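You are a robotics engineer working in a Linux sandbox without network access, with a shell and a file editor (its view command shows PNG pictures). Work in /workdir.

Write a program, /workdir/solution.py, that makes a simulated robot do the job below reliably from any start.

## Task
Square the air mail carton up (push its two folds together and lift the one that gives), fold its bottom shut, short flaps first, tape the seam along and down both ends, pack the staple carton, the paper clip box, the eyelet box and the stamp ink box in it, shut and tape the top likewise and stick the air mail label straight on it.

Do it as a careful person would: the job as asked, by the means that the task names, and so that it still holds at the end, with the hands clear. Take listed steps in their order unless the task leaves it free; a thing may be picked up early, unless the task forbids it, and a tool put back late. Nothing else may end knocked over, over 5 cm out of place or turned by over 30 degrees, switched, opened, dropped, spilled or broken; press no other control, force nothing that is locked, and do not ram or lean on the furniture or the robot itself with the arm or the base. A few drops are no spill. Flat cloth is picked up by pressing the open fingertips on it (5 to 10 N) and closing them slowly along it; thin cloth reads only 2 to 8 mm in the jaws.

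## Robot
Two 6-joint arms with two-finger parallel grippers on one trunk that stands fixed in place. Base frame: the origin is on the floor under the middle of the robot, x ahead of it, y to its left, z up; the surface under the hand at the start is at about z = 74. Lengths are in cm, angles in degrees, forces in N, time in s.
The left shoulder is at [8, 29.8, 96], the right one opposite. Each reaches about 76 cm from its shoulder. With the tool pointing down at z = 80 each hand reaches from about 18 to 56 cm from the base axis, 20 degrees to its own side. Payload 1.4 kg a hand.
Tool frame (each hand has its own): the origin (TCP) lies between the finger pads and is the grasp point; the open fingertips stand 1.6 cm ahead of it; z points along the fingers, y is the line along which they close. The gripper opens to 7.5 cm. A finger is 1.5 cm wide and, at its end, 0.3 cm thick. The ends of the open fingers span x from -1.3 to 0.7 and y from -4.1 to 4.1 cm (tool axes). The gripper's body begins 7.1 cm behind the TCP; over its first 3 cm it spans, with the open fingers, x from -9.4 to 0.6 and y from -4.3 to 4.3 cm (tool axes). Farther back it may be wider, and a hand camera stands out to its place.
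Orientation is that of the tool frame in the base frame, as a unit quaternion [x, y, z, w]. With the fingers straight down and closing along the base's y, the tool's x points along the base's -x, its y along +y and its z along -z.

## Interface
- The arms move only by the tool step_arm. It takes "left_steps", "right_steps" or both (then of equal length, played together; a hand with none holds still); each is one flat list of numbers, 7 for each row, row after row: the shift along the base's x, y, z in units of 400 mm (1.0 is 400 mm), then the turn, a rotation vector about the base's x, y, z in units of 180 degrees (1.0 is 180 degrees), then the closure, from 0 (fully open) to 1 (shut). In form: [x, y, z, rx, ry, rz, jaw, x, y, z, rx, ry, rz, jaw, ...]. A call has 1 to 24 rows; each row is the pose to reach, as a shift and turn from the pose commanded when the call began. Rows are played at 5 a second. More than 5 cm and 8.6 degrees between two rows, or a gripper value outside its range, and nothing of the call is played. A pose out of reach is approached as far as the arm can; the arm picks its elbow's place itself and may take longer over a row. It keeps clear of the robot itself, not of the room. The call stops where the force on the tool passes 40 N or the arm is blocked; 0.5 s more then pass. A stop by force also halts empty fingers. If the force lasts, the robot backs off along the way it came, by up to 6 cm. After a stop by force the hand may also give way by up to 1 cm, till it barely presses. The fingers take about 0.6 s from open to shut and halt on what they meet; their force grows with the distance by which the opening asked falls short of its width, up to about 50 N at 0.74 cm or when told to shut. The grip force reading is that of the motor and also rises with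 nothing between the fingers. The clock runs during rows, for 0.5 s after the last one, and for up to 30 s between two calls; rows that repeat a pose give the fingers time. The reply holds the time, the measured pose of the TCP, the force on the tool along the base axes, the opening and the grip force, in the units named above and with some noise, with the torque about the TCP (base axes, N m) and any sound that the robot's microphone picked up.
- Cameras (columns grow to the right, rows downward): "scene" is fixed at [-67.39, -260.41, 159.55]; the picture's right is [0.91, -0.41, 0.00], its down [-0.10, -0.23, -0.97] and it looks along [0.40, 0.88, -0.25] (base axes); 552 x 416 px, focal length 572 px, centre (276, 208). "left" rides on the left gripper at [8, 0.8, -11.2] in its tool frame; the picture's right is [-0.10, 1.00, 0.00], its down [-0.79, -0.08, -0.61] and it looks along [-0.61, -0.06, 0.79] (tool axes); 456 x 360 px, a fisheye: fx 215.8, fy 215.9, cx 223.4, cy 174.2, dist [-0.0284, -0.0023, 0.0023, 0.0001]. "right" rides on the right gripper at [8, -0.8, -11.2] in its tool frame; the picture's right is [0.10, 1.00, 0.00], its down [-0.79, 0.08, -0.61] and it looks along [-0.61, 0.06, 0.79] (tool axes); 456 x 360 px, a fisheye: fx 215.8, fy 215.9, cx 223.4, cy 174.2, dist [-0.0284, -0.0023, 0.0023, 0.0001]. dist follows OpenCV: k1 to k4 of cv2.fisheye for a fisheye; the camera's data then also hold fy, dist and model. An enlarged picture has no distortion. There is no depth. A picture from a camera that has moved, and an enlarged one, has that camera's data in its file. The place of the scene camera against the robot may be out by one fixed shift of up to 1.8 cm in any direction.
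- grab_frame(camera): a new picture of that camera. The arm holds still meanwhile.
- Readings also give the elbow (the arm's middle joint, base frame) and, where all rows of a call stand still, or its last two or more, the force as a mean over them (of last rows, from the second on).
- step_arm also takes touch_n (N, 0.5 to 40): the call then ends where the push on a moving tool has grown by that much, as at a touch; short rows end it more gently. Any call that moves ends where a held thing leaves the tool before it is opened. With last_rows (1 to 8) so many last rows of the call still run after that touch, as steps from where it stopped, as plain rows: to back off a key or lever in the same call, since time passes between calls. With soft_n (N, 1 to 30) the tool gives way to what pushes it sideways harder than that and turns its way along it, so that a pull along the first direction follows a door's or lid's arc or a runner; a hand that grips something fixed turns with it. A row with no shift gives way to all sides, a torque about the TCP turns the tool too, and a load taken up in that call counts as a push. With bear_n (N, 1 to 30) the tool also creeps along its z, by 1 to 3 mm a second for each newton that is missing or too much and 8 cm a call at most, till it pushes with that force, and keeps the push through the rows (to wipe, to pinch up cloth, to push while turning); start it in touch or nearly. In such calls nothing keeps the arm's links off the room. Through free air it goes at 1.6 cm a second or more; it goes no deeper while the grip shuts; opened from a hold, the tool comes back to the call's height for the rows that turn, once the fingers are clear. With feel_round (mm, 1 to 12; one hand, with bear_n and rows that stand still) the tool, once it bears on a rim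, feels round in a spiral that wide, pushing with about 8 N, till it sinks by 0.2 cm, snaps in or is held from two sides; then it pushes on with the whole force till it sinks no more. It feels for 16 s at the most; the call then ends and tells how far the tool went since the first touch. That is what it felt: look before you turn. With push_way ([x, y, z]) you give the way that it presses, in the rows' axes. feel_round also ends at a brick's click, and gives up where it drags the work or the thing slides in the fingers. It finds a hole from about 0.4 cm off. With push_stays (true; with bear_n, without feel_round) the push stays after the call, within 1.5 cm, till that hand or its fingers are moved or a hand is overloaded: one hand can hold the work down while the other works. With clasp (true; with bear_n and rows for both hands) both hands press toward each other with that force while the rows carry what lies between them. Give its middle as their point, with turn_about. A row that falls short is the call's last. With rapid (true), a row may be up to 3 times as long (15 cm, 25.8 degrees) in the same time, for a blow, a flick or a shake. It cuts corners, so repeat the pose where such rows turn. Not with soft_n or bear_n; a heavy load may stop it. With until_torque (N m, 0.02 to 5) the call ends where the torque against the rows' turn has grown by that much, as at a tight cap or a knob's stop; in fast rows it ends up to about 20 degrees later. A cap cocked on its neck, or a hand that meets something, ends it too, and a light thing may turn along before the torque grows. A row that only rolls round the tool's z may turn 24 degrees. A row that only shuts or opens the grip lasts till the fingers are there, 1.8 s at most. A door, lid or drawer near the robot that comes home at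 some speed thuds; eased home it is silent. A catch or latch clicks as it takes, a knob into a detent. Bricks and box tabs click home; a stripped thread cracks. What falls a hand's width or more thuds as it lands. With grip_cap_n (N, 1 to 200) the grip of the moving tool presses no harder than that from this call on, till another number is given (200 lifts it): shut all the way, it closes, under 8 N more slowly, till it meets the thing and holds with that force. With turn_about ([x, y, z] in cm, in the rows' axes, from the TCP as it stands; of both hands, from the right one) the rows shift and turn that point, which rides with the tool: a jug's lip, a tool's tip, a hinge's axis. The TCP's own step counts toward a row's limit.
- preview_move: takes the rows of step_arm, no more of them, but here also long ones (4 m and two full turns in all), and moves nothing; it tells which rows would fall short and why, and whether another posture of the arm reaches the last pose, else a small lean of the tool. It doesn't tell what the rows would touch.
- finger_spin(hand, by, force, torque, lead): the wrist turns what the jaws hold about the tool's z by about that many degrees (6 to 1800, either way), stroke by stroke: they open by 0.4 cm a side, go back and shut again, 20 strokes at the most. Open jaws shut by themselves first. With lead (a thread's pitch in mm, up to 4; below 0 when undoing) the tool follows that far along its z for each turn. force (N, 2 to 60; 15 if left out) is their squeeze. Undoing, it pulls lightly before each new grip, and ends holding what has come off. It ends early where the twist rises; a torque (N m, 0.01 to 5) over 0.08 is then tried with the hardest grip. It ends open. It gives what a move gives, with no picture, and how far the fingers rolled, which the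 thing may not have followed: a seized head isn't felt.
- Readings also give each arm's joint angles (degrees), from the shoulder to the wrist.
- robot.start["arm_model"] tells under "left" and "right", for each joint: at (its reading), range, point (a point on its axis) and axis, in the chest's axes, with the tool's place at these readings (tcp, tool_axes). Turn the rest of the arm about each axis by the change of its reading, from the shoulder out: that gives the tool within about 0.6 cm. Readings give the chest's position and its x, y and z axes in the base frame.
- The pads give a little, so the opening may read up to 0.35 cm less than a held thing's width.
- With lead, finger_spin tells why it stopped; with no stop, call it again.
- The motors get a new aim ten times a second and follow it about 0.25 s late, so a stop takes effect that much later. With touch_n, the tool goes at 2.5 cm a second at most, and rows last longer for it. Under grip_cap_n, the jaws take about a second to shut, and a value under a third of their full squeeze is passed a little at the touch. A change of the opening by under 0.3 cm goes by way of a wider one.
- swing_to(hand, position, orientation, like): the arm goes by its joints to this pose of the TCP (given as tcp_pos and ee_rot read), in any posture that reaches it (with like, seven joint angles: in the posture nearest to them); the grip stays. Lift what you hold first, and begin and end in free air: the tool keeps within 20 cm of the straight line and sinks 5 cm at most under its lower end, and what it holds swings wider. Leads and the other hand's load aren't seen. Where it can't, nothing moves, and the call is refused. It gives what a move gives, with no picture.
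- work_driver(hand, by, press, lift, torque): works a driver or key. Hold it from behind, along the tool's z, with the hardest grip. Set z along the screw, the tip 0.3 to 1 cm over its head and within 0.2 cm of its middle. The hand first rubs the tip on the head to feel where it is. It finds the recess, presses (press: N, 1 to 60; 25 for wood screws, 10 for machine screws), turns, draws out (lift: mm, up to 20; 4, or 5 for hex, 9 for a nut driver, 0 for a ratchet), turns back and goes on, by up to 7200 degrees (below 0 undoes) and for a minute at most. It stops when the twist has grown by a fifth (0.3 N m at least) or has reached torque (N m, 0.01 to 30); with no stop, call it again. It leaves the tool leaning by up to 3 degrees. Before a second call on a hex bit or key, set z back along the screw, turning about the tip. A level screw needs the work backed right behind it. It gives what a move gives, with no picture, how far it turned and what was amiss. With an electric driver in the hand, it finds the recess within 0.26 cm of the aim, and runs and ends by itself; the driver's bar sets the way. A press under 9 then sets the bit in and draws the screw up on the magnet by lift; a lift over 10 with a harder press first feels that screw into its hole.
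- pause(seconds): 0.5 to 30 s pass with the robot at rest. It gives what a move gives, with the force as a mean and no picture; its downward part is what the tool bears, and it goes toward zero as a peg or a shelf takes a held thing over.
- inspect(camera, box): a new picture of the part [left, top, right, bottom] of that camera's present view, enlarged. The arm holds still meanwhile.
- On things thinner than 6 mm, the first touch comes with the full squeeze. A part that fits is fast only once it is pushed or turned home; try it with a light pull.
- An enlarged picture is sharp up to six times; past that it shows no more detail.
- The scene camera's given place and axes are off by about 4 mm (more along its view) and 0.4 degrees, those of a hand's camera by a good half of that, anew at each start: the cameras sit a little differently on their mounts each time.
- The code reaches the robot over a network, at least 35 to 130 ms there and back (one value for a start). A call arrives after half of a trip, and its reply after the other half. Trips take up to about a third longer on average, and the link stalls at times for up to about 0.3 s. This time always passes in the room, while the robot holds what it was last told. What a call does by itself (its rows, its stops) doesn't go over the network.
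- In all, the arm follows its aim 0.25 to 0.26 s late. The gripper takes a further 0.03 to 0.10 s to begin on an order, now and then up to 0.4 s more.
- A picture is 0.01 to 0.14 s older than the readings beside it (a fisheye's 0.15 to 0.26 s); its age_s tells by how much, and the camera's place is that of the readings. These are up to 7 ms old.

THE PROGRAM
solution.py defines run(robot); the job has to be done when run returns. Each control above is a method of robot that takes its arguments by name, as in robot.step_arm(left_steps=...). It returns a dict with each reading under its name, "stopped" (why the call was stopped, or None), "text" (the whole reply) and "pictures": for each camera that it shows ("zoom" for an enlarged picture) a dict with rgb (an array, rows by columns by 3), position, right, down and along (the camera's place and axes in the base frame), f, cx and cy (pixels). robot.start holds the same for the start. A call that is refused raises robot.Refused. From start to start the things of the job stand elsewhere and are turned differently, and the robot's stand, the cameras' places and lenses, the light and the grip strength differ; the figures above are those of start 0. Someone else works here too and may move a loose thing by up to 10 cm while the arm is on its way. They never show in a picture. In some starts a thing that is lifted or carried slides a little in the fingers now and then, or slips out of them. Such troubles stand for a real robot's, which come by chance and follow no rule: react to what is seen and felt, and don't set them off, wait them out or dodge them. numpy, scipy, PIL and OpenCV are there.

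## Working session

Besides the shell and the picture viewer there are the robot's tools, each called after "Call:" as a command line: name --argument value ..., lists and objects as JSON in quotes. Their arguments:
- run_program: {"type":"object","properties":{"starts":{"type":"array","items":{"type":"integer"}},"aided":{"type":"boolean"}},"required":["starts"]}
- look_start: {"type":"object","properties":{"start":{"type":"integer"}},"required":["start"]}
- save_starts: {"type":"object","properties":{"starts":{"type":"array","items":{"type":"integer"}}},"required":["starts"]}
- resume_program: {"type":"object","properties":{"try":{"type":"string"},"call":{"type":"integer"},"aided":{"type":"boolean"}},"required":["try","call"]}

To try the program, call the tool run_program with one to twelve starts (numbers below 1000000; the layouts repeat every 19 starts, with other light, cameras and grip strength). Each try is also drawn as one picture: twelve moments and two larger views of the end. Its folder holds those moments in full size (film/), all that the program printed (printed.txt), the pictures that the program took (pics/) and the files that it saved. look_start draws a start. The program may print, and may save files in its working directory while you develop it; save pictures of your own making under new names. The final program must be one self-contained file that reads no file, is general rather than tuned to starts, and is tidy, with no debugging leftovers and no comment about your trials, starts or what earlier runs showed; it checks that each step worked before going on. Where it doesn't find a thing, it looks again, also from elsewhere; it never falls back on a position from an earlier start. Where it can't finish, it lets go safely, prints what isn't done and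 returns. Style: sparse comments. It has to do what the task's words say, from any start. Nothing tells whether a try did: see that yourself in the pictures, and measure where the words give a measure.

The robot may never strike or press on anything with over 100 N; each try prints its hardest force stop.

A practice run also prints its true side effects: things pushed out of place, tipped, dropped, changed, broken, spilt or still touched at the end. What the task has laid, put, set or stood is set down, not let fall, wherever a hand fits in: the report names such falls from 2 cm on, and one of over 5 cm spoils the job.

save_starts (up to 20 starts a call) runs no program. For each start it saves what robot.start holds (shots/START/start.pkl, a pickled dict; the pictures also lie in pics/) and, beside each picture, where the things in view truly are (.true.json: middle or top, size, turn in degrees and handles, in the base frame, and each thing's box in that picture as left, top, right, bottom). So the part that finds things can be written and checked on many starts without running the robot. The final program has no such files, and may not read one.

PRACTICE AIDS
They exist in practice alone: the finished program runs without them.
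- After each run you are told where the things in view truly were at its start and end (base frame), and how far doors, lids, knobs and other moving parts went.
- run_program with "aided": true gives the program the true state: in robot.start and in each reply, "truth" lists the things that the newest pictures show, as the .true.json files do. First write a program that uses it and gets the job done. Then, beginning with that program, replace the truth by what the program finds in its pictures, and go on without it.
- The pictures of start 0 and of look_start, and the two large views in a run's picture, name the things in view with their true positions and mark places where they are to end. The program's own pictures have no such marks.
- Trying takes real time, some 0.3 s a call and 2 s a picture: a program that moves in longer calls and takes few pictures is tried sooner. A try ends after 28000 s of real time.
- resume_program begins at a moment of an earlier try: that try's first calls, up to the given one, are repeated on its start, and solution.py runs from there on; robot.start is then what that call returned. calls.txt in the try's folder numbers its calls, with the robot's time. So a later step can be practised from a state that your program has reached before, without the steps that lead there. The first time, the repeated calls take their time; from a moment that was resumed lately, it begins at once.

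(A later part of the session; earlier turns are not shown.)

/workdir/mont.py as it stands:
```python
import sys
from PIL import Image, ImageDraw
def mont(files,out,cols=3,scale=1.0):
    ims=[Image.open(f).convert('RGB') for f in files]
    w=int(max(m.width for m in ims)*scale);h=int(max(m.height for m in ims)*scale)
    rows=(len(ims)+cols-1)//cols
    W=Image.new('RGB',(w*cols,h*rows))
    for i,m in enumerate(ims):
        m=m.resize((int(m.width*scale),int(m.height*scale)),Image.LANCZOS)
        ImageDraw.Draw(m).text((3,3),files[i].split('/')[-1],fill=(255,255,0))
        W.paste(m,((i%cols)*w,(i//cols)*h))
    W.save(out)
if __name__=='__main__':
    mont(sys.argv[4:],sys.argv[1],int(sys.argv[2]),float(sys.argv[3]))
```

```bash
cd /workdir && cat src/z_dev.py; cat dev/sv.py; cat dev/r1.py; cat mk.sh dry.sh
```

```text
# ---------------------------------------------------------------- development aids
import os, pickle, time, json, sys, traceback
np.set_printoptions(precision=2, suppress=True, linewidth=200)
LOG = open("log.txt", "a", buffering=1)
START = int(os.getcwd().split("start")[-1].split("_")[0]) if "start" in os.getcwd() else -1
BENCH = [None]


def log(*a):
    print(*[round(float(x), 2) if isinstance(x, (float, np.floating)) else x for x in a], file=LOG)


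def fmt(v, n=1):
    return "(" + " ".join("%.*f" % (n, x) for x in np.ravel(v)) + ")"


def caller():
    f = sys._getframe(2)
    while f.f_code.co_name in ("both", "go", "shift", "grip", "move", "_play", "call", "wait", "<lambda>", "<listcomp>", "spy_move", "travel", "_try_way", "<genexpr>", "<dictcomp>", "views", "view", "look_from", "seek", "hover"): f = f.f_back
    return "%s:%d" % (f.f_code.co_name, f.f_lineno - f.f_code.co_firstlineno)


class Spy:
    def __init__(self, robot):
        self.r, self.start, self.Refused, self.n, self.truth, self.fresh, self.t = robot, robot.start, robot.Refused, 0, {}, {}, 0
        self.note(robot.start)

    def note(self, r):
        if r.get("truth"):
            self.fresh = {t["name"].replace("air mail carton ", ""): t for t in r["truth"]}
            self.truth.update(self.fresh)
        self.t = r.get("time_s", self.t)

    def __getattr__(self, name):
        f = getattr(self.r, name)

        def call(**k):
            self.n += 1
            r = f(**k)
            self.note(r)
            if r.get("stopped") and "as much as was asked" not in r["stopped"]:
                log("   [%d] STOP %s" % (self.n, str(r["stopped"])[:150]))
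            for line in r["text"].split("\n"):
                if line and not line.startswith(("left_", "right_", "time_s", "chest", "left joints", "right joints", "taken", "stopped", "stops so far")) and "times; it has" not in line:
                    log("   [%d] %s" % (self.n, line[:200]))
            return r
        return call


def state(A, tag="", hands=HANDS):
    s = "[%d] %s" % (A.robot.n, tag)
    for h in hands:
        p = A.pose(h)
        e, r = p.p - A.want[h].p, rotvec(p.R @ A.want[h].R.T)
        s += " | %s %s e%s%s F%s w%.1f" % (h[0], fmt(A.tip(h)), fmt(e), " r" + fmt(r, 0) if np.abs(r).max() > 2.5 else "", fmt(A.force(h), 0), A.width(h))
    log(s + "  " + angles(A))


def angles(A):
    skip = ("back wall", "right wall")
    return " ".join("%s=%.0f" % ("".join(w[0] for w in n.split()[:2]), t["now"]) for n, t in sorted(A.robot.fresh.items()) if abs(t.get("now", 0)) > 4 and n not in skip)


_move = Arms.move
def spy_move(self, left=None, right=None, **k):
    why = _move(self, left, right, **k)
    f = sys._getframe(1)
    state(self, ("~" if f.f_code.co_name == "_try_way" else "") + caller(), [h for h, p in zip(HANDS, (left, right)) if p is not None])
    if caller().split(":")[0] in SNAPS and SCENE[0] and os.path.exists("/workdir/dev/snap_%d" % START):
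        snap(middle_of(BENCH[0].things["carton"]) + 5 * Z, SNAPS[caller().split(":")[0]], caller().split(":")[0])
    return why
Arms.move = spy_move


def true_pose(A, name, thing):
    T = A.robot.fresh
    if name == "carton":
        mine, seen = [], []
        names = [w + s for w in ("front", "left", "back", "right") for s in (" wall", " bottom flap", " top flap")]
        A_ = A.robot.truth
        if "left wall" not in A_: return None
        shape = [A_["left wall"]["now"]] + [A_.get(w + s, {}).get("now", 0) for s in (" bottom flap", " top flap") for w in ("front", "left", "back", "right")]
        for n, b in zip(names, carton_boxes(shape)):
            if n in T and "centre" in T[n]: mine.append(b[:, 3]); seen.append(T[n]["centre"])
        if len(mine) < 4: return None
        mine, seen = np.array(mine), np.array(seen, float)
        R = Rotation.align_vectors(seen - seen.mean(0), mine - mine.mean(0))[0].as_matrix()
        return Pose(seen.mean(0) - R @ mine.mean(0), R), np.array(shape)
    t = T.get({"gun": "blue tape gun", "label": "air mail label"}.get(name, name))
    if not t: return None
    R = rot(Z, t["yaw"] + 90 * (name == "label"))
    if name in BOXES:
        if (R.T @ thing.pose.R)[0, 0] < 0: R = R @ rot(Z, 180)
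        return Pose(vec(*t["centre"]) - thing.shape[2] / 2 * Z, R), thing.shape
    return Pose(vec(*t["centre"]) + (R @ vec(14.25, -5.3, 0) if name == "gun" else 0), R), thing.shape


FITS = []
_fit = Fit.__init__
def spy_fit(self, *a, **k):
    _fit(self, *a, **k); FITS.append(self); del FITS[:-8]
Fit.__init__ = spy_fit


def draw(v, things, reach=4, k=1.5):
    im = cv2.resize(v.rgb.astype(np.uint8)[:, :, ::-1], None, fx=k, fy=k, interpolation=cv2.INTER_CUBIC)
    for t in things:
        w, l, P, o = v.outline(t.colours, t.boxes(), 5)
        if not len(w): continue
        for p, x in zip(v.pixels(P), v.edges(t.colours[w], P, o, reach)):
            cv2.circle(im, tuple(int(a) for a in ((p + .5) * k - .5) * 16), 14, (0, 255, 0) if abs(x) < 1.5 else (255, 0, 255) if np.isnan(x) else (0, 0, 255) if x > 99 else (0, 255, 255), -1, cv2.LINE_AA, 4)
    return im


def keep(tag, views, things):
    n = BENCH[0].arms.robot.n
    cv2.imwrite("v_%03d_%s.jpg" % (n, tag), np.hstack([draw(v, things) for v in views[-2:]]))
    pickle.dump(pack(dict(views=[dict(lens=dict(v.lens, rgb=cv2.imencode(".jpg", v.rgb, (1, 97))[1]), pose=v.pose, balls=v.balls, hand=v.hand, cast=BENCH[0].eyes.casts[v.hand]) for v in views],
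                          things=[(t.pose, t.shape) for t in things], truth=BENCH[0].arms.robot.fresh)), open("v_%03d_%s.pkl" % (n, tag), "wb"))


def report(b, name, extra=""):
    t = b.things[name]; true = true_pose(b.arms, name, t)
    s = "[%d] SEE %s %s hd %.0f %s" % (b.arms.robot.n, name, fmt(t.pose.p), heading(t.pose.R[:, 0]), extra)
    if name == "carton": s += " shape" + fmt(t.shape, 0)
    if true:
        s += " ERR" + fmt(t.pose.p - true[0].p) + fmt(rotvec(t.pose.R @ true[0].R.T))
        if name == "carton": s += fmt(t.shape - true[1], 0)
    log(s)


_see = Bench.see
def spy_see(self, name, views, *a, **k):
    FITS.clear(); before = self.things[name]
    ok = _see(self, name, views, *a, **k)
    report(self, name, "%s %s" % ("" if ok else "UNSURE", " ".join("%.2f/%d" % (f.share, f.count) for f in FITS)))
    if views: keep(name.split()[0], views, [self.things[name] if ok else FITS[0].thing])
    return ok
Bench.see = spy_see

_seek = Bench.seek
def spy_seek(self, name, *a, **k):
    FITS.clear()
    try:
        views = _seek(self, name, *a, **k)
    except Failed:
        log("SEEK FAILED", name, " ".join("%.2f/%d" % (f.share, f.count) for f in FITS)); raise
    report(self, name, "seek%d %s" % (len(views), " ".join("%.2f/%d" % (f.share, f.count) for f in FITS)))
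    keep(name.split()[0], views, [self.things[name]])
    return views
Bench.seek = spy_seek


_view = Eyes.view
def spy_view(self, hand, held=NOTHING):
    v = _view(self, hand, held); b = BENCH[0]; A = self.arms
    if b and "carton" in b.things:
        pickle.dump(pack(dict(lens=dict(v.lens, rgb=cv2.imencode(".jpg", v.rgb, (1, 97))[1]), pose=v.pose, balls=v.balls, hand=hand, cast=self.casts[hand], truth=A.robot.fresh,
                              things=b.things, hands={h: A.pose(h) for h in HANDS}, held=len(held))), open("w_%03d_%s_%s.pkl" % (A.robot.n, caller().split(":")[0], hand[0]), "wb"))
    return v
Eyes.view = spy_view


def true_gun(A, G0):
    from scipy.optimize import least_squares
    t = A.robot.fresh.get("blue tape gun")
    if not t or "handles" not in t: return None
    def G(x): return Pose(G0.p + x[:3], turn(x[3:]) @ G0.R)
    def res(x):
        g = G(x)
        return np.r_[g @ (-14.25, 5.3, 0) - t["centre"], g @ (-23.68, 3.66, 0) - t["handles"][0], .17 * (np.degrees(np.arccos(g.R[2, 2])) - t.get("tilt", 0)), .01 * x[3:]]
    return G(least_squares(res, np.zeros(6)).x)


_seat = seat_in_hand
def seat_in_hand(b, grip):
    FITS.clear(); new = _seat(b, grip); A = b.arms; lid = lid_of(b.things["carton"]); G0 = A.pose("right") @ grip.inv(); T = true_gun(A, G0)
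    def rel(G): return fmt(lid.R.T @ (G.p - G0.p)) + fmt(lid.R.T @ rotvec(G.R @ G0.R.T))
    log("SEAT %.2f/%d" % (FITS[-1].share, FITS[-1].count), "seen", new and rel(A.pose("right") @ new.inv()), "true", T and rel(T))
    return new


_check = check_flaps
def check_flaps(b, pair):
    a = _check(b, pair); log("FLAPS", pair, fmt(a, 0)); return a


_inside = in_carton
def in_carton(b, name, views):
    ok = _inside(b, name, views); t = b.arms.robot.fresh.get(name)
    log("INSIDE", name, ok, t and (fmt(floor_of(b.things["carton"]).inv() @ t["centre"]), t["yaw"], t.get("tilt")), SLOTS[name][:2]); return ok


SNAPS = {"roll": 45, "lay_label": 32, "put_in": 45, "hold_down": 45}


def snap(at, size=50, name="s"):
    A, c = BENCH[0].arms, SCENE[0]
    d = np.array(at) - c["position"]
    z = d @ c["along"]
    u, v, s = c["cx"] + c["f"] * (d @ c["right"]) / z, c["cy"] + c["f"] * (d @ c["down"]) / z, c["f"] * size / z / 2
    pic = A.robot.inspect(camera="scene", box=[int(max(u - s, 0)), int(max(v - .75 * s, 0)), int(min(u + s, 552)), int(min(v + .75 * s, 416))])["pictures"]["zoom"]
    cv2.imwrite("s_%03d_%s.png" % (A.robot.n, name), pic["rgb"][:, :, ::-1])


SCENE = [None]
KINDS = {"carton": CARTON, "gun": GUN, "label": LABEL, "poster": POSTER, **{n: small_box(n) for n in BOXES}}


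def pack(o):
    if isinstance(o, Pose): return ("__pose__", o.p, o.R)
    if isinstance(o, Flaws): return ("__flaws__", o.hand, o.values)
    if isinstance(o, dict): return {k: ("__thing__", pack(v.pose), v.shape, k) if isinstance(v, Thing) else pack(v) for k, v in o.items()}
    if isinstance(o, (list, tuple)): return type(o)(pack(v) for v in o)
    return o


def unpack(o):
    if isinstance(o, tuple) and o and isinstance(o[0], str):
        if o[0] == "__pose__": return Pose(o[1], o[2])
        if o[0] == "__flaws__": return Flaws(o[1], o[2])
        if o[0] == "__thing__": return (FLAT_CARTON if o[3] == "carton" and o[2][0] < 20 else KINDS[o[3]]).at(unpack(o[1]), o[2])
    if isinstance(o, dict): return {k: unpack(v) for k, v in o.items()}
    if isinstance(o, (list, tuple)): return type(o)(unpack(v) for v in o)
    return o


def checkpoint(b, k):
    skip = ("robot", "last", "arms", "room", "eyes")
    parts = [{n: v for n, v in vars(o).items() if n not in skip} for o in (b, b.arms, b.room, b.eyes)]
    pickle.dump(pack((parts, b.arms.robot.n, b.arms.robot.truth, SCENE[0], b.arms.robot.t)), open("cp_%d.pkl" % k, "wb"))
    log("CHECKPOINT", k, "call", b.arms.robot.n, "t=%.0f cpu=%.0f" % (b.arms.robot.t, time.process_time()))


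def restore(spy, path):
    parts, spy.n, truth, SCENE[0], _ = unpack(pickle.load(open(path, "rb")))
    b = Bench.__new__(Bench); b.arms = Arms(spy); b.room = Room(b.arms); b.eyes = Eyes.__new__(Eyes); b.eyes.arms = b.arms
    for o, part in zip((b, b.arms, b.room, b.eyes), parts): vars(o).update(part)
    b.things = b.room.things; spy.truth = {**truth, **spy.truth}
    return b


def dev_run(robot, last=99, resume=None):
    """resume: {start: (run folder, step)}"""
    spy, first = Spy(robot), 0
    if robot.start["time_s"] > 1:
        folder, first = resume[START]
        b = restore(spy, "/workdir/runs/%s/cp_%d.pkl" % (folder, first))
    else:
        b = Bench(spy); SCENE[0] = robot.start["pictures"]["scene"]
    BENCH[0] = b
    try:
        for k, (words, step) in list(enumerate(STEPS))[first:last + 1]:
            log("==== %d %s" % (k, words))
            step(b)
            if k == 0:
                log("near", b.near, "ends", b.left_end, b.right_end, "spot", b.spot)
                for n in b.things: report(b, n)
            if k in (5, 9, 10): snap(middle_of(b.things['carton']) + 2 * Z, 40, 'step%d' % k)
            checkpoint(b, k + 1)
        log("FINISHED")
    except Exception as e:
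        log("FAILED", repr(e) if isinstance(e, Failed) else traceback.format_exc())
import sys,glob,pickle,time
for f in sorted(glob.glob('/workdir/src/[a-y]*.py')): exec(compile(open(f).read(),f,'exec'))
np.set_printoptions(precision=2,suppress=True,linewidth=220)
def true_things(T):
    out={}
    t=T['inside']; y=t['yaw']
    R=np.column_stack([flat(y+180),Z,flat(y+90)])
    out['carton']=CARTON.at(Pose(vec(*t['top'][:2],74.38+7)+4.5*flat(y+90),R),[T['left wall']['now']]+[0]*8)
    t=T['blue tape gun']; R=rot(Z,t['yaw']); out['gun']=GUN.at(Pose(vec(*t['centre'])+R@vec(14.25,-5.3,0),R))
    t=T['air mail label']; out['label']=LABEL.at(Pose(t['centre'],rot(Z,t['yaw']+90)))
    for n in BOXES:
        if n in T: t=T[n]; out[n]=small_box(n).at(Pose((*t['centre'][:2],74),rot(Z,t['yaw'])))
    return out
class Bot:
    def __init__(s,start): s.start=start
def load(k):
    d=pickle.load(open(glob.glob('/workdir/runs/04[34]_start%d/survey.pkl'%(k+19))[0],'rb'))
    A=Arms(Bot(d['start'])); E=Eyes(A); views=[]
    for v in d['views']:
        pic=dict(v['pic']); pic['rgb']=cv2.imdecode(pic['rgb'],1); h=v['hand']
        w=View(pic,E.casts[h]); w.hand,w.tool,w.others,w.fingers=h,w.pose@E.mounts[h].inv(),v['others'],v['fingers']
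        views.append(E.righted(w))
    return A,E,views,d
def draw(v,things,reach=4,k=2):
    im=cv2.resize(v.rgb.astype(np.uint8)[:,:,::-1],None,fx=k,fy=k,interpolation=cv2.INTER_CUBIC)
    for t in things:
        w,l,P,o=v.outline(t.colours,t.boxes(),4)
        if not len(w): continue
        e=v.edges(t.colours[w],P,o,reach)
        for p,x in zip(v.pixels(P),e): cv2.circle(im,tuple(int(a) for a in ((p+.5)*k-.5)*16),16,(0,255,0) if abs(x)<1.2 else (255,0,255) if np.isnan(x) else (0,0,255) if x>99 else (0,255,255),-1,cv2.LINE_AA,4)
    return im
def sheet(ims,cols,name='/workdir/pics/m.png'):
    ims=list(ims); ims+=[ims[0]*0]*(-len(ims)%cols)
    cv2.imwrite(name,np.vstack([np.hstack(ims[i:i+cols]) for i in range(0,len(ims),cols)]))
def load2(k):
    A,E,V,d=load(k); th,fl=pickle.load(open('/workdir/dev/sv/sv%d.pkl'%k,'rb')); A.flaws={h:Flaws(h,fl[h]) for h in HANDS}
    return A,E,[E.righted(v) for v in V],d,{n:(Pose(p,R),s) for n,p,R,s in th}
PAL={"table":(120,80,40),"card":(90,150,200),"orange":(0,120,255),"yellow":(0,255,255),"green":(0,200,0),"purple":(200,0,150),"red":(0,0,255),"blue":(255,0,0),"white":(255,255,255),"black":(30,30,30)}
def classes(v):
    im=np.full(v.rgb.shape,128,np.uint8)
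    for n,c in PAL.items(): im[v.masks[n]>0]=c
    return im
def crop(im,v,p,r=60,k=1):
    u=(v.pixels(np.array(p,float))*k).astype(int); im=np.pad(im,((2000,2000),(2000,2000),(0,0))) if False else cv2.copyMakeBorder(im,r*k,r*k,r*k,r*k,0)
    u=np.clip(u,0,np.array(im.shape[1::-1])-2*r*k); return im[u[1]:u[1]+2*r*k,u[0]:u[0]+2*r*k]
def _unpack(o):
    if isinstance(o,tuple) and o and isinstance(o[0],str):
        if o[0]=="__pose__": return Pose(o[1],o[2])
        if o[0]=="__flaws__": return Flaws(o[1],o[2])
        if o[0]=="__thing__": return (FLAT_CARTON if o[3]=="carton" and o[2][0]<20 else {"carton":CARTON,"gun":GUN,"label":LABEL,"poster":POSTER,**{n:small_box(n) for n in BOXES}}[o[3]]).at(_unpack(o[1]),o[2])
    if isinstance(o,dict): return {k:_unpack(v) for k,v in o.items()}
    if isinstance(o,(list,tuple)): return type(o)(_unpack(v) for v in o)
    return o
def wfiles(run,pat='*'): return sorted(glob.glob('/workdir/runs/%s/w_%s.pkl'%(run,pat)))
def wload(f):
    d=_unpack(pickle.load(open(f,'rb'))); v=View(dict(d['lens'],rgb=cv2.imdecode(d['lens']['rgb'],1)),d['cast'],d['balls']); v.pose=d['pose']; v.hand=d['hand']; v.d=d; v.name=f.split('/')[-1][2:-4]; v.run=f.split('/')[-2]
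    return v
def show(v,k=1,txt=None):
    im=cv2.resize(v.rgb[:,:,::-1],None,fx=k,fy=k,interpolation=cv2.INTER_CUBIC); cv2.putText(im,txt or v.run[4:]+' '+v.name,(2,12),0,.42,(0,255,255),1); return im
def run(robot): dev_run(robot)
#!/bin/bash
# usage: mk.sh files...  -> solution.py = src/[a-y]*.py + dev aids + the files
cd /workdir; cat src/[a-y]*.py src/z_dev.py "$@" > solution.py; python3 -m py_compile solution.py && echo built
#!/bin/bash
cd /workdir; export OMP_NUM_THREADS=1 OPENBLAS_NUM_THREADS=1
python3 dev/dry.py $1 $(seq 0 9) > /tmp/a.txt 2>&1 & python3 dev/dry.py $1 $(seq 10 18) > /tmp/b.txt 2>&1; wait; cat /tmp/a.txt /tmp/b.txt
```

```bash
cd /workdir && ls runs | tail -20; ls runs/046_start38 | grep -v "^w_\|^v_\|^s_" ; ls runs/046_start38/film; cat runs/046_start38/printed.txt | tail -30; grep -n "====\|heard\|CHECKPOINT" runs/046_start38/log.txt | cut -c1-150
```

```text
044_start32
044_start33
044_start34
044_start35
044_start36
044_start37
045_start38
045_start39
045_start40
045_start44
045_start47
045_start52
045_start54
045_start55
046_start38
046_start39
046_start42
046_start44
046_start47
046_start54
calls.txt
cp_1.pkl
cp_10.pkl
cp_11.pkl
cp_12.pkl
cp_2.pkl
cp_3.pkl
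cp_4.pkl
cp_5.pkl
cp_6.pkl
cp_7.pkl
cp_8.pkl
cp_9.pkl
film
film.png
log.txt
pics
printed.txt
solution.py
00_0s.png
01_43s.png
02_67s.png
03_105s.png
04_152s.png
05_202s.png
06_288s.png
07_368s.png
08_507s.png
09_699s.png
10_776s.png
11_881s.png
1:==== 0 find the things
19:CHECKPOINT 1 call 26 t=34 cpu=5
20:==== 1 make room
62:CHECKPOINT 2 call 70 t=106 cpu=7
63:==== 2 square the carton up
92:CHECKPOINT 3 call 105 t=159 cpu=8
93:==== 3 turn its bottom up
102:CHECKPOINT 4 call 115 t=181 cpu=9
103:==== 4 fold the bottom shut
121:CHECKPOINT 5 call 134 t=236 cpu=10
122:==== 5 tape the bottom
149:   [172] heard: rip, rip
150:   [174] heard: rip, rip, rip
155:   [179] heard: rip, rip, rip
157:   [182] heard: rip, rip
159:   [184] heard: snap
175:CHECKPOINT 6 call 202 t=368 cpu=13
176:==== 6 stand the carton on its bottom
202:CHECKPOINT 7 call 234 t=431 cpu=15
203:==== 7 pack the boxes
261:CHECKPOINT 8 call 316 t=564 cpu=17
262:==== 8 fold the top shut
280:CHECKPOINT 9 call 336 t=624 cpu=19
281:==== 9 tape the top
310:   [378] heard: rip, rip
311:   [379] heard: rip
312:   [380] heard: rip, rip
317:   [385] heard: rip, rip, rip
319:   [388] heard: rip, rip, snap, rip
321:   [390] heard: rip, snap
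337:CHECKPOINT 10 call 408 t=763 cpu=22
338:==== 10 stick the label on
377:CHECKPOINT 11 call 471 t=858 cpu=25
378:==== 11 put the tape gun back
393:CHECKPOINT 12 call 486 t=881 cpu=25
```

```bash
cd /workdir && sed -n '/==== 9/,/==== 10/p' runs/046_start38/log.txt | cut -c1-220
```

```text
==== 9 tape the top
[337] ~herd:11 | l (42.7 16.5 86.0) e(0.1 0.0 0.2) F(-1 0 0) w7.5 | r (41.4 -12.8 86.0) e(0.0 -0.0 -0.1) F(-2 -1 0) w0.0  bt=51 ft=53 lb=90 lt=89 lw=87 rb=90 rt=90
[339] SEE carton (42.0 2.1 79.3) hd 88 UNSURE 0.66/139 0.66/139 0.30/84 0.41/109 shape(88 83 93 83 93 92 94 50 93) ERR(0.1 0.0 0.1)(0.0 0.0 -0.1)(1 -7 3 -7 3 39 5 -1 3)
[340] ~spy_seek:3 | l (29.7 31.6 99.4) e(0.1 -0.1 -0.2) F(1 -0 1) w0.0 | r (29.6 -31.7 99.6) e(-0.0 -0.0 0.0) F(0 0 -0) w0.0  bt=51 ft=53 lb=90 lt=89 lw=87 rt=90
[342] SEE carton (42.0 2.1 79.3) hd 88 seek2 0.90/197 shape(88 83 93 83 93 94 94 50 93) ERR(0.1 0.1 0.1)(0.1 0.0 -0.2)(1 -7 3 -7 3 41 5 -1 3)
[343] ~herd:11 | l (42.6 16.7 85.8) e(-0.1 0.2 -0.0) F(-3 1 -0) w7.5 | r (41.5 -12.6 86.2) e(0.1 0.0 0.1) F(1 -0 1) w0.0  bt=51 ft=53 lb=90 lt=89 lw=87 rb=90 rt=90
[344] herd:13 | l (42.4 14.9 81.9) e(-0.2 -0.1 0.0) F(1 -1 -0) w7.5 | r (41.6 -11.2 82.2) e(0.2 -0.0 0.2) F(-0 -1 1) w0.0  bt=51 ft=53 lb=90 lt=89 lw=87 rb=90 rt=90
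[345] herd:14 | l (42.4 13.2 81.8) e(-0.2 0.1 -0.0) F(-0 8 1) w7.5 | r (41.6 -9.0 82.2) e(0.1 0.2 0.2) F(-2 -10 0) w0.0  bt=51 ft=53 lb=90 lt=89 lw=87 rb=90 rt=90
[346] herd:15 | l (33.5 9.1 82.0) e(0.3 -0.3 0.1) F(-5 4 -2) w7.5 | r (50.3 -5.5 82.2) e(-0.2 -0.4 0.2) F(2 -6 0) w0.0  bt=51 ft=53 lb=90 lt=89 lw=87 rb=90 rt=90
[347] herd:18 | l (33.5 9.1 82.0) e(0.3 -0.3 0.1) F(-5 4 -1) w7.5 | r (50.3 -5.5 82.2) e(-0.2 -0.4 0.2) F(2 -6 -0) w0.0  bt=51 ft=53 lb=90 lt=89 lw=87 rb=90 rt=90
[348] herd:18 | l (33.4 9.0 82.0) e(0.2 -0.3 0.1) F(-5 4 -2) w7.5 | r (50.3 -5.5 82.2) e(-0.2 -0.4 0.2) F(3 -4 -0) w0.0  bt=51 ft=53 lb=90 lt=89 lw=87 rb=90 rt=90
[349] herd:20 | l (30.5 11.8 85.9) e(0.0 0.1 -0.0) F(0 -1 -1) w7.5 | r (53.1 -7.5 85.9) e(-0.0 -0.1 -0.1) F(-1 -1 -1) w0.0  bt=51 ft=52 lb=90 lt=89 lw=87 rb=90 rt=90
[351] SEE carton (42.1 1.7 79.3) hd 137  0.71/149 shape(88 85 93 81 93 92 94 48 93) ERR(0.0 -0.0 0.1)(0.1 -0.1 -0.1)(0 -5 3 -9 3 40 5 -3 3)
[353] ~take_gun:5 | r (31.5 -48.1 84.7) e(-0.0 0.1 0.1) F(1 -0 -1) w5.5  bb=90 bt=51 fb=90 ft=52 lb=90 lt=89 lw=87
[354] SEE gun (48.0 -37.1 76.9) hd 43  0.55/77 ERR(-0.0 -0.8 0.0)(-0.0 0.0 -1.6)
[355] take_up:4 | r (31.6 -48.4 77.2) e(-0.0 -0.1 0.1) F(1 0 1) w5.5  bb=90 bt=51 fb=90 ft=52 lb=90 lt=89 lw=87
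[356] take_up:4 | r (31.5 -48.3 74.6) e(-0.1 -0.0 -0.0) F(-0 0 0) w5.5  bb=90 bt=51 fb=90 ft=52 lb=90 lt=89 lw=87
[357] take_up:5 | r (31.4 -48.3 74.4) e(-0.2 -0.0 -0.2) F(-0 0 1) w2.2  bb=90 bt=51 fb=90 ft=52 lb=90 lt=89 lw=87
[359] take_up:9 | r (31.6 -48.3 85.5) e(-0.0 0.0 -0.1) F(-1 -0 -5) w2.2  bb=90 bt=51 fb=90 ft=52 lb=90 lt=89 lw=87
[362] ~lay_tape:21 | l (29.6 31.7 99.6) e(-0.0 0.0 0.0) F(0 -1 -1) w7.5 | r (55.9 -7.8 109.7) e(-0.0 0.1 0.4) F(0 -0 -3) w2.2  bt=51 ft=52 lt=89 lw=87 rb=90 rt=90
SEAT 0.55/85 seen (0.6 -0.3 -0.0)(-2.5 -1.8 0.3) true (0.1 -0.1 -0.5)(0.1 0.8 1.1)
[365] ~lay_tape:24 | l (37.2 5.9 93.6) e(-0.3 -0.1 0.0) F(0 -0 2) w7.5  bt=51 fb=90 ft=52 lb=90 lt=89 lw=87 rt=90
[366] SEE carton (42.1 1.9 79.3) hd 137  0.81/107 shape(88 85 93 81 93 92 94 48 93) ERR(-0.1 0.1 0.1)(0.2 0.1 -0.2)(1 -5 3 -9 3 40 5 -3 4)
[367] hold_down:1 | l (37.2 6.0 89.6) e(-0.2 -0.1 0.0) F(0 0 1) w7.5  bt=51 fb=90 ft=52 lb=90 lt=89 lw=87 rt=90
[369] hold_down:3 | l (36.1 6.8 85.8) e(-1.4 0.6 -1.1) r(2 3 0) F(-0 1 11) w7.5  bb=90 bt=75 fb=90 ft=80 lb=90 lt=89 lw=87
[371] hold_down:3 | l (36.0 6.7 85.1) e(-1.5 0.6 -0.9) r(2 3 -0) F(-3 2 17) w5.0  bb=90 bt=89 fb=90 ft=90 lb=90 lt=90 lw=87
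[373] hold_down:3 | l (36.3 6.8 85.0) e(-1.2 0.7 -0.1) F(-6 5 22) w3.3  bb=90 bt=90 fb=90 ft=90 lb=90 lt=90 lw=87
[375] SEE carton (42.1 1.9 79.3) hd 137 UNSURE 0.63/80 shape(88 85 93 81 93 89 94 89 93) ERR(-0.2 0.1 0.1)(0.0 0.1 0.7)(1 -5 3 -9 3 -1 4 -1 4)
[376] roll:1 | r (56.8 -7.9 100.5) e(-0.1 0.2 0.4) F(0 0 -4) w2.2  bb=90 bt=90 fb=90 ft=90 lb=90 lt=90 lw=87
   [378] heard: rip, rip
   [379] heard: rip
   [380] heard: rip, rip
[380] roll:1 | r (45.7 2.3 105.4) e(0.3 -0.4 -0.3) F(2 1 1) w2.2  bb=90 bt=90 fb=90 ft=90 lb=90 lt=90 lw=87
[382] pin:1 | l (37.1 6.0 89.4) e(-0.3 -0.1 -0.1) F(-0 0 -2) w3.2  bt=90 fb=90 ft=90 lb=90 lt=90 lw=87 rt=90
[383] pin:2 | l (40.9 10.7 87.5) e(-0.1 0.1 -0.0) F(-3 0 0) w0.0  bt=90 fb=90 ft=90 lb=90 lt=90 lw=87 rt=90
[384] pin:3 | l (41.1 10.9 85.1) e(0.1 0.3 0.2) F(-1 0 12) w0.0  bt=90 fb=90 ft=90 lb=90 lt=90 lw=87 rt=90
   [385] heard: rip, rip, rip
[385] roll:1 | r (36.0 11.3 105.3) e(0.3 -0.3 -0.4) F(-0 -2 1) w2.2  bt=90 fb=90 ft=90 lb=90 lt=90 lw=87 rt=90
   [388] heard: rip, rip, snap, rip
[388] roll:1 | r (26.9 19.8 93.7) e(0.3 -0.4 0.3) F(-6 4 -2) w2.2  bt=90 fb=90 ft=90 lb=90 lt=90 lw=87 rt=90
   [390] heard: rip, snap
[390] roll:1 | r (28.7 18.4 95.8) e(-0.0 0.2 0.6) F(-3 4 -5) w2.2  bt=90 fb=90 ft=90 lb=90 lt=90 lw=87 rt=90
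[392] roll:1 | r (40.3 7.5 111.2) e(0.0 0.0 -0.2) F(0 0 -5) w2.2  bt=90 fb=90 ft=90 lb=90 lt=90 lw=87 rt=90
[394] lay_tape:35 | l (40.9 10.7 90.8) e(-0.1 0.1 -0.2) F(-2 0 -0) w0.0  bt=90 fb=90 ft=90 lb=90 lt=90 lw=87 rt=90
[395] ~lay_tape:36 | l (30.5 36.0 99.5) e(-0.1 -0.0 0.0) F(1 -1 1) w0.0  bt=90 ft=90 lb=90 lt=90 lw=87 rt=90
[397] ~set_down:4 | r (31.6 -48.1 85.2) e(0.1 0.1 0.1) F(1 0 -3) w2.2  bt=90 fb=90 ft=90 lb=90 lt=90 lw=87
[398] set_down:7 | r (31.5 -48.1 76.4) e(0.1 0.1 0.3) F(0 -0 -3) w2.2  bt=90 fb=90 ft=90 lb=90 lt=90 lw=87
[399] set_down:8 | r (31.5 -48.1 74.5) e(0.1 0.1 0.4) F(1 -1 -0) w2.2  bt=90 fb=90 ft=90 lb=90 lt=90 lw=87
[400] let_go:3 | r (31.4 -48.2 74.4) e(0.0 -0.0 0.4) F(1 0 5) w2.2  bt=90 fb=90 ft=90 lb=90 lt=90 lw=87
[401] let_go:4 | r (31.5 -48.1 74.4) e(0.1 0.0 0.4) F(0 0 0) w5.5  bt=90 fb=90 ft=90 lb=90 lt=90 lw=87
[402] set_down:11 | r (31.4 -48.1 85.0) e(-0.0 0.1 -0.0) F(-0 -0 -1) w5.5  bt=90 fb=90 ft=90 lb=90 lt=90 lw=87
[403] SEE gun (47.9 -36.9 76.9) hd 44  0.54/76 ERR(-0.2 -0.3 0.0)(-0.0 0.0 -0.5)
[405] ~check_flaps:14 | l (29.5 31.6 99.6) e(-0.1 -0.1 0.0) F(1 0 1) w0.0 | r (29.6 -31.8 99.5) e(-0.0 -0.1 0.0) F(0 -1 -0) w0.0  bt=90 ft=90 lb=90 lt=90 lw=87 rt=90
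[407] SEE carton (42.0 1.7 79.3) hd 136  0.88/174 shape(87 87 93 81 93 87 94 88 93) ERR(-0.4 -0.0 0.1)(0.0 0.1 -1.0)(-1 -3 3 -9 3 -3 4 -3 3)
[407] SEE carton (41.9 1.7 79.3) hd 136  0.89/173 shape(86 89 92 82 93 86 94 87 93) ERR(-0.4 0.0 0.1)(0.0 0.1 -1.0)(-1 -1 3 -8 3 -4 4 -3 3)
FLAPS (0, 2) (86 87)
CHECKPOINT 10 call 408 t=763 cpu=22
==== 10 stick the label on
```

```bash
cd /workdir && grep -n "STOP\|FAILED" runs/04[56]_start*/log.txt | cut -c1-200; grep -n -B8 -A22 "left the tool" runs/046_start47/log.txt | cut -c1-200
```

```text
runs/045_start38/log.txt:72:   [84] STOP stopped in row 6 (right hand): the force on the tool passed its limit at 40 N (the readings are from after the stop); the commanded pose is now the me
runs/045_start39/log.txt:25:   [32] STOP stopped in row 4 (right hand): the force on the tool passed its limit at 47 N (the readings are from after the stop); the commanded pose is now the me
runs/045_start39/log.txt:27:   [33] STOP stopped in row 4 (right hand): the force on the tool passed its limit at 51 N (the readings are from after the stop); the commanded pose is now the me
runs/045_start39/log.txt:42:   [48] STOP stopped in row 1 (right hand): the force on the tool passed its limit at 40 N (the readings are from after the stop); the commanded pose is now the me
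runs/045_start39/log.txt:54:   [60] STOP stopped in row 1 (right hand): the force on the tool passed its limit at 40 N (the readings are from after the stop); the commanded pose is now the me
runs/045_start39/log.txt:58:FAILED Failed('the tape gun could not be moved')
runs/045_start40/log.txt:79:   [91] STOP stopped in row 5 (left hand): the force on the tool passed its limit at 40 N (the readings are from after the stop); the commanded pose is now the mea
runs/045_start44/log.txt:54:   [63] STOP stopped in row 5 (left hand): the force on the tool passed its limit at 40 N (the readings are from after the stop); the commanded pose is now the mea
runs/045_start44/log.txt:106:   [125] STOP stopped in row 5 (right hand): the force on the tool passed its limit at 40 N (the readings are from after the stop); the commanded pose is now the me
runs/045_start47/log.txt:129:FAILED Failed('the eyelet box could not be brought within reach')
runs/045_start52/log.txt:96:   [114] STOP stopped in row 7 (right hand): the force on the tool passed its limit at 40 N (the readings are from after the stop); the commanded pose is now the me
runs/045_start52/log.txt:98:   [115] STOP stopped in row 7 (right hand): the force on the tool passed its limit at 40 N (the readings are from after the stop); the commanded pose is now the me
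runs/045_start54/log.txt:86:   [97] STOP stopped in row 5 (left hand): the force on the tool passed its limit at 40 N (the readings are from after the stop); the commanded pose is now the mea
runs/045_start55/log.txt:100:   [118] STOP stopped in row 5 (right hand): the force on the tool passed its limit at 40 N (the readings are from after the stop); the commanded pose is now the me
runs/046_start44/log.txt:270:FAILED Failed('the eyelet box could not be packed')
runs/046_start47/log.txt:41:   [49] STOP stopped in row 4 (left hand): the held thing left the tool; the commanded pose is now the measured one
runs/046_start47/log.txt:230:FAILED Failed('no free way for the hands')
33-[40] set_down:11 | r (29.1 -50.1 85.4) e(-0.2 -0.0 -0.2) F(-1 0 -0) w5.5  
34-[41] SEE gun (47.6 -37.1 76.9) hd 43  0.83/103 ERR(-0.5 -0.3 0.0)(-0.0 0.0 -0.0)
35-[42] ~make_room:9 | r (30.5 -36.0 99.4) e(-0.0 -0.0 -0.0) F(1 0 -1) w5.5  
36-[43] ~take_box:5 | l (45.6 19.2 82.5) e(-0.1 0.0 0.2) F(-2 -0 -0) w7.3  
37-[44] SEE staple carton (45.7 19.1 74.0) hd 29  0.87/47 ERR(-0.2 0.1 -0.0)(-0.0 -0.0 -0.5)
38-[45] take_up:4 | l (45.7 19.1 78.0) e(0.0 -0.0 0.2) F(0 0 1) w7.3  
39-[46] take_up:4 | l (45.7 19.0 75.4) e(-0.0 -0.1 0.1) F(1 0 0) w7.3  
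40-[47] take_up:5 | l (45.5 19.1 75.1) e(-0.2 0.1 -0.2) F(0 0 1) w4.5  
41:   [49] STOP stopped in row 4 (left hand): the held thing left the tool; the commanded pose is now the measured one
42-[49] take_up:9 | l (45.6 19.1 82.3) e(0.0 0.0 0.0) F(0 0 -0) w2.1  
43-[50] let_go:3 | l (45.6 19.1 82.4) e(-0.0 0.0 0.0) F(0 0 -0) w0.0  
44-[51] let_go:4 | l (45.6 19.1 82.4) e(-0.0 0.0 0.1) F(1 0 -0) w7.3  
45-[52] take_up:16 | l (45.6 19.2 82.4) e(-0.0 0.1 0.1) F(-0 -1 0) w7.3  
46-[53] ~seek_box:5 | l (29.7 31.6 99.5) e(0.1 -0.1 -0.0) F(1 -0 0) w0.0  
47-[55] ~take_box:5 | l (45.4 19.7 82.6) e(-0.0 -0.0 0.3) F(-2 0 -0) w7.3  
48-[56] SEE staple carton (45.4 19.3 74.0) hd 28  0.89/47 ERR(-0.2 0.1 -0.0)(-0.0 -0.0 -0.1)
49-[57] take_up:4 | l (45.5 19.3 78.0) e(0.0 -0.0 0.2) F(-2 0 0) w7.3  
50-[58] take_up:4 | l (45.5 19.3 75.5) e(0.0 -0.0 0.2) F(-0 -0 1) w7.3  
51-[59] take_up:5 | l (45.3 19.3 75.2) e(-0.1 -0.0 -0.1) F(-1 0 1) w4.5  
52-[61] take_up:9 | l (45.2 19.3 81.9) e(-0.2 -0.0 -0.4) F(-2 1 -3) w4.5  
53-[62] ~set_down:4 | l (44.8 35.1 81.9) e(-0.2 0.0 -0.4) F(4 0 -2) w4.5  
54-[63] set_down:7 | l (44.9 35.1 77.3) e(-0.1 0.1 0.0) F(0 -0 -1) w4.5  
55-[64] set_down:8 | l (44.9 35.1 75.4) e(-0.1 0.1 0.1) F(-1 -1 -1) w4.5  
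56-[65] let_go:3 | l (44.9 35.2 75.2) e(-0.1 0.1 -0.1) F(0 -1 1) w4.5  
57-[66] let_go:4 | l (44.9 35.2 75.2) e(-0.1 0.1 -0.1) F(0 -0 1) w7.3  
58-[67] set_down:11 | l (45.1 35.2 82.2) e(0.1 0.2 -0.1) F(0 0 -1) w7.3  
59-[68] SEE staple carton (45.0 35.0 74.0) hd 7  0.91/49 ERR(-0.3 0.3 0.0)(-0.0 0.0 0.3)
60-[69] ~take_box:5 | l (48.5 48.1 82.9) e(-0.0 -0.0 0.2) F(-3 -2 -0) w6.2  
61-[70] SEE stamp ink box (48.8 48.2 74.0) hd 71  0.91/49 ERR(-0.2 0.4 -0.0)(0.0 -0.0 -0.2)
62-[71] take_up:4 | l (48.9 48.2 78.5) e(0.1 0.1 0.3) F(3 1 2) w6.2  
63-[72] take_up:4 | l (48.8 48.2 76.0) e(-0.0 0.0 0.3) F(1 1 2) w6.2  
```

```bash
cd /workdir && cat dev/dry.py; tail -25 runs/046_start44/log.txt | cut -c1-220; tail -16 runs/046_start47/log.txt | cut -c1-220
```

```text
"""Geometry dry run: perfect arms, vision stubbed. Prints the tightest spots of each step.  dry.py last layouts..."""
import os,sys
os.makedirs('/tmp/dry_start%d'%os.getpid(),exist_ok=True); os.chdir('/tmp/dry_start%d'%os.getpid())
exec(open('/workdir/dev/sv.py').read()); exec(compile(open('/workdir/src/z_dev.py').read(),'z_dev','exec'))
from scipy.spatial.transform import Rotation as Ro
class Fake:
    class Refused(Exception): pass
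    def __init__(s,start): s.start=start; s.s=dict(start,text='',stopped=None); s.n=0; s.t=0
    def step_arm(s,**k):
        for h in HANDS:
            if h+'_steps' in k:
                r=np.array(k[h+'_steps']).reshape(-1,7); n=len(r); assert n<=24
                s.s[h+'_gripper_width']=7.5*(1-r[-1,6]) or HELD[h]
        s.t+=n/5+.6; s.n+=1
        return dict(s.s)
    def pause(s,seconds): s.t+=seconds; s.n+=1; return dict(s.s)
HELD={'left':4.0,'right':2.0}
worst={}
SNAPS.clear()
def dry_move(self,left=None,right=None,**k):
    who=caller().split(':')[0] if not os.environ.get('LINES') else caller()
    trav=sys._getframe(1).f_code.co_name=='_try_way'
    start=dict(self.want); why=_move(self,left,right,**k); b=BENCH[0]
    paths={h:[w[0] if isinstance(w,tuple) else w for w in (p if isinstance(p,list) else [p])] for h,p in zip(HANDS,(left,right)) if p is not None}
    if trav: paths={h:p[-1:] for h,p in paths.items()}
    obs={**b.room.fixed,**{n:t.boxes() for n,t in b.things.items() if n!='carton'},'robot':FIXTURES}
    def note(what,v,lim):
        if v<lim: worst[who,what]=min(worst.get((who,what),99),v)
    for i in range(max(map(len,paths.values()))):
        now={h:paths[h][min(i,len(paths[h])-1)] if h in paths else self.want[h] for h in HANDS}
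        balls={h:b.room.balls(h,now[h]) for h in HANDS}
        note('arms',apart(*balls.values()),1.5)
        for h in paths:
            if 'carton' in b.things and not who.startswith('put_in'): note(h[0]+'-armcarton',clear_of(balls[h][6:26],b.things['carton'].boxes()),.8)
            note(h[0]+'-margin',margin(h,now[h]),float(os.environ.get('M',10)))
            for n,o in obs.items():
                if who.split(':')[0] in ('take_up','let_go','put_in','draw_near','set_down','open_flat','slide_flat') and (n=='table' or n in b.things and np.linalg.norm(b.things[n].pose@((-21,3,0) if n=='gun' else (0,0,0))-now[h].p)<6 or who.startswith('draw') and n in BOXES): continue
                note(h[0]+'-'+n.split()[0],clear_of(balls[h][6:],np.array(o)),1.5)
    return why
Arms.move=dry_move
Arms.pose=lambda s,h: s.want[h] if hasattr(s,'want') else s.flaws[h].true(s.read(h))
Bench.see,Bench.seek=_see,_seek
class FakeFit:
    sure=True; share=1.0
def locate(thing,spread,views,*a):
    f=FakeFit(); f.thing=thing
    n=sum(len(v.outline(thing.colours,thing.boxes())[0]) for v in views)
    g=sys._getframe(1)
    while g.f_code.co_name in ('see','seek','hover','<genexpr>'): g=g.f_back
    if n<(60 if len(thing.colours)==12 else 25): worst[g.f_code.co_name,'sees']=min(worst.get((g.f_code.co_name,'sees'),999),n)
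    return f
def view(s,h,held=NOTHING):
    r=s.arms.robot; r.t+=.1; r.n+=1; r.pics=getattr(r,'pics',0)+1
    v=copy.copy([w for w in V if w.hand==h][0]); tool=s.arms.want[h]; v.pose=tool@s.mounts[h]
    v.balls=np.vstack([placed(tool,hand_balls(h,round(s.arms.opening[h],1))[6:]+(0,0,0,.6)),np.vstack([arm_balls(OTHER[h],s.arms.want[OTHER[h]],s.arms.opening[OTHER[h]]),held])+(0,0,0,1)])
    return v
Eyes.view=view
holds=lambda bench,hand,width: True
def seek_box(bench,name): pass
def check_flaps(bench,pair):
    bench.look_from(LOOKOUTS[0]); return flaps(bench,pair)
in_carton=lambda *a: True
seat_in_hand=lambda *a: None
_tp=taping_place
def taping_place(b):
    p=_tp(b); INFO.append('tape'+fmt((*p.p[:2],heading(p.R[:,0])),0)); return p
_lp=label_plan
def label_plan(b):
    r=_lp(b); (g,_,lid),sc=r; INFO.append('label skew %.0f pitch %.0f roll %d hd %.0f score %.1f'%(heading(g.R[:,2]),-np.degrees(np.arcsin(g.R[2,2])),np.sign(g.R[1,0]),heading(lid.R[:,0]),sc)); return r
INFO=[]
if os.path.exists('/workdir/dev/dry_patch.py'): exec(open('/workdir/dev/dry_patch.py').read())
for k in map(int,sys.argv[2:]):
    A,E,V,d,F=load2(k); bot=Fake(d['start']); b=BENCH[0]=Bench(bot); worst.clear(); INFO.clear(); t0=time.process_time()
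    for n,(p,s) in F.items(): b.things[n]=(FLAT_CARTON if n=='carton' else KINDS[n]).at(p)
    b.map_table(V[:8]); b.arms.want=dict(HOME); msg=''
    try:
        for words,step in STEPS[1:int(sys.argv[1])+1]: step(b)
    except Failed as e: msg='FAILED %s: %s @%s'%(words,e,[f.name for f in traceback.extract_tb(e.__traceback__)][2:])
    print(k,'near %d spot %.0f'%(b.near,b.spot[0]),'park',fmt((b.gun_park@ROLL)[:2],0),round(heading(b.gun_park.R[:,0])),'t=%.0f n=%d pics=%d cpu=%.0f'%(bot.t,bot.n,bot.pics,time.process_time()-t0),*INFO,msg)
    by={}
    if os.environ.get('FROM'): [worst.pop(k) for k in list(worst) if k[0].split(':')[0] in ('open_flat','slide_flat','fold_short','fold_long') and ('arm' in k[1] or 'feeder' in k[1])]
    for (who,what),v in worst.items(): by.setdefault(who,[]).append('%s %.1f'%(what,v))
    if by: print('    '+'; '.join(w+': '+', '.join(v) for w,v in by.items()),flush=True)
[269] SEE eyelet box (28.7 34.9 74.0) hd 102  0.88/42 ERR(0.0 0.4 -0.0)(-0.0 -0.0 -0.3)
   [270] left hand out of reach, approached as far as the arm can: row 10 (row 10: the arm would meet the robot's body; short by 0.1 cm and 7.0 degrees)
[270] take_up:4 | l (29.5 34.7 80.3) e(0.0 0.0 0.0) F(0 1 0) w6.8  bb=90 fb=90 lb=90 lw=87
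[271] let_go:3 | l (29.5 34.7 80.3) e(-0.0 -0.0 -0.0) F(1 1 0) w6.8  bb=90 fb=90 lb=90 lw=87
[272] let_go:4 | l (29.5 34.7 80.3) e(-0.0 -0.0 -0.0) F(0 1 0) w6.8  bb=90 fb=90 lb=90 lw=87
[273] take_up:16 | l (28.6 35.2 82.1) e(-0.1 0.0 -0.0) F(-2 1 0) w6.8  bb=90 fb=90 lb=90 lw=87
[274] ~seek_box:5 | l (29.6 31.8 99.5) e(0.0 0.1 -0.1) F(-0 -1 -2) w0.0  lb=90 lw=87
[276] ~take_box:5 | l (28.7 34.4 82.1) e(-0.0 -0.1 -0.0) F(-1 -1 1) w6.8  bb=90 lb=90 lw=87
[277] SEE eyelet box (28.7 34.9 74.0) hd 102  0.89/40 ERR(0.0 0.4 -0.0)(0.0 -0.0 -0.3)
   [278] left hand out of reach, approached as far as the arm can: row 10 (row 10: the arm would meet the robot's body; short by 0.2 cm and 7.0 degrees)
[278] take_up:4 | l (29.8 34.8 80.3) e(0.0 0.0 0.0) F(1 0 -0) w6.8  bb=90 fb=90 lb=90 lw=87
[279] let_go:3 | l (29.7 34.8 80.3) e(-0.0 0.0 -0.0) F(1 1 -1) w6.8  bb=90 fb=90 lb=90 lw=87
[280] let_go:4 | l (29.7 34.8 80.3) e(-0.0 -0.0 -0.0) F(1 1 -0) w6.8  bb=90 fb=90 lb=90 lw=87
[281] take_up:16 | l (28.5 35.1 82.1) e(-0.1 -0.0 -0.0) F(-2 1 -1) w6.8  bb=90 fb=90 lb=90 lw=87
[282] ~seek_box:5 | l (29.5 31.7 99.4) e(-0.1 0.0 -0.1) F(0 -0 -2) w0.0  lb=90 lw=87
[284] ~take_box:5 | l (28.8 35.0 82.0) e(-0.0 -0.0 -0.1) F(0 -0 1) w6.8  bb=90 fb=90 lb=90 lw=87
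[285] SEE eyelet box (28.6 34.6 74.0) hd -78  0.88/43 ERR(-0.1 0.1 -0.0)(-0.0 0.0 -0.1)
   [286] left hand out of reach, approached as far as the arm can: row 11 (row 11: the arm would meet the robot's body; short by 0.2 cm and 7.0 degrees)
[286] take_up:4 | l (29.5 35.1 80.1) e(0.0 0.0 0.0) F(1 -0 0) w6.8  bb=90 fb=90 lb=90 lw=87
[287] let_go:3 | l (29.5 35.1 80.1) e(0.0 0.0 0.0) F(1 -1 -0) w6.8  bb=90 fb=90 lb=90 lw=87
[288] let_go:4 | l (29.5 35.1 80.1) e(-0.0 -0.0 -0.0) F(1 -0 -0) w6.8  bb=90 fb=90 lb=90 lw=87
   [289] left hand out of reach, approached as far as the arm can: row 1 (row 1: the arm would meet the robot's body; short by 0.2 cm and 8.0 degrees)
[289] take_up:16 | l (29.5 35.1 80.1) e(0.0 0.0 0.0) F(1 -0 0) w6.8  bb=90 fb=90 lb=90 lw=87
[290] ~seek_box:5 | l (29.5 31.4 99.3) e(-0.2 -0.3 -0.3) F(-0 1 -0) w0.0  lb=90 lw=87
FAILED Failed('the eyelet box could not be packed')
[239] let_go:4 | r (31.3 -47.9 74.0) e(-0.2 0.2 0.1) F(-1 1 9) w5.5  bb=90 fb=90 lb=91 lw=87
[240] set_down:11 | r (31.3 -48.3 84.5) e(-0.2 -0.2 -0.4) F(-1 -0 -1) w5.5  bb=90 fb=90 lb=91 lw=87
[241] SEE gun (47.8 -37.1 76.9) hd 43 UNSURE 0.30/42 0.30/42 0.30/42 0.30/42 ERR(-0.6 -0.8 0.0)(0.0 0.0 -2.0)
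[243] ~spy_seek:3 | l (29.6 31.6 99.6) e(0.0 -0.1 0.0) F(1 0 0) w0.0 | r (29.5 -31.7 99.3) e(-0.1 -0.1 -0.3) F(-0 -1 -1) w0.0  bb=90 fb=90 lb=91 lw=87 rb=93
[245] SEE gun (48.1 -36.4 76.9) hd 45 seek2 0.60/108 ERR(-0.3 -0.1 0.0)(-0.0 0.0 0.2)
[246] ~check_flaps:14 | l (29.6 31.6 99.6) e(0.0 -0.1 0.0) F(1 1 1) w0.0 | r (29.5 -31.7 99.3) e(-0.1 -0.0 -0.3) F(0 -0 -1) w0.0  bb=90 fb=90 lb=91 lw=87 rb=93
[248] SEE carton (44.1 1.3 86.1) hd 147  0.90/143 shape(89 89 93 89 93 -2 0 2 2) ERR(-0.1 -0.0 0.0)(-0.1 0.1 -0.6)(2 -1 3 -2 1 -2 0 0 2)
[248] SEE carton (44.1 1.2 86.1) hd 147  0.90/143 shape(89 89 93 88 93 -2 0 1 3) ERR(-0.0 -0.1 0.0)(-0.1 0.1 -0.6)(2 -2 3 -2 1 -2 0 -0 3)
FLAPS (0, 2) (89 88)
CHECKPOINT 6 call 249 t=453 cpu=16
==== 6 stand the carton on its bottom
[250] ~herd:11 | l (31.6 9.4 92.7) e(0.0 0.1 -0.0) F(1 -0 0) w7.5 | r (56.1 -7.0 93.0) e(-0.3 -0.2 0.1) F(2 -0 1) w0.0  bb=90 fb=90 lb=91 lw=87 rb=93
[252] SEE carton (43.9 -0.8 86.1) hd 139  0.73/131 shape(96 92 93 88 93 -1 -2 4 8) ERR(-0.2 -2.1 0.0)(-0.1 0.0 -8.7)(9 2 3 -3 1 -0 -2 3 8)
[253] ~herd:11 | l (32.0 9.6 92.4) e(-0.0 -0.0 -0.3) F(1 -1 1) w7.5 | r (54.5 -10.1 92.8) e(0.1 -0.2 -0.1) F(-2 0 -1) w0.0  bb=90 fb=90 lb=91 lw=87 rb=93
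[255] SEE carton (44.8 1.8 86.1) hd 149  0.70/147 shape(85 87 93 86 93 1 -3 5 -3) ERR(0.7 0.5 0.0)(-0.1 -0.0 1.3)(-2 -3 3 -4 1 1 -3 4 -3)
FAILED Failed('no free way for the hands')
```

```bash
cd /workdir && ls runs/046_start47/v_25*; python3 mont.py pics/m.png 1 1.0 runs/046_start47/v_252_carton.jpg runs/046_start47/v_241_gun.jpg
```

```text
runs/046_start47/v_252_carton.jpg
runs/046_start47/v_252_carton.pkl
runs/046_start47/v_255_carton.jpg
runs/046_start47/v_255_carton.pkl
```

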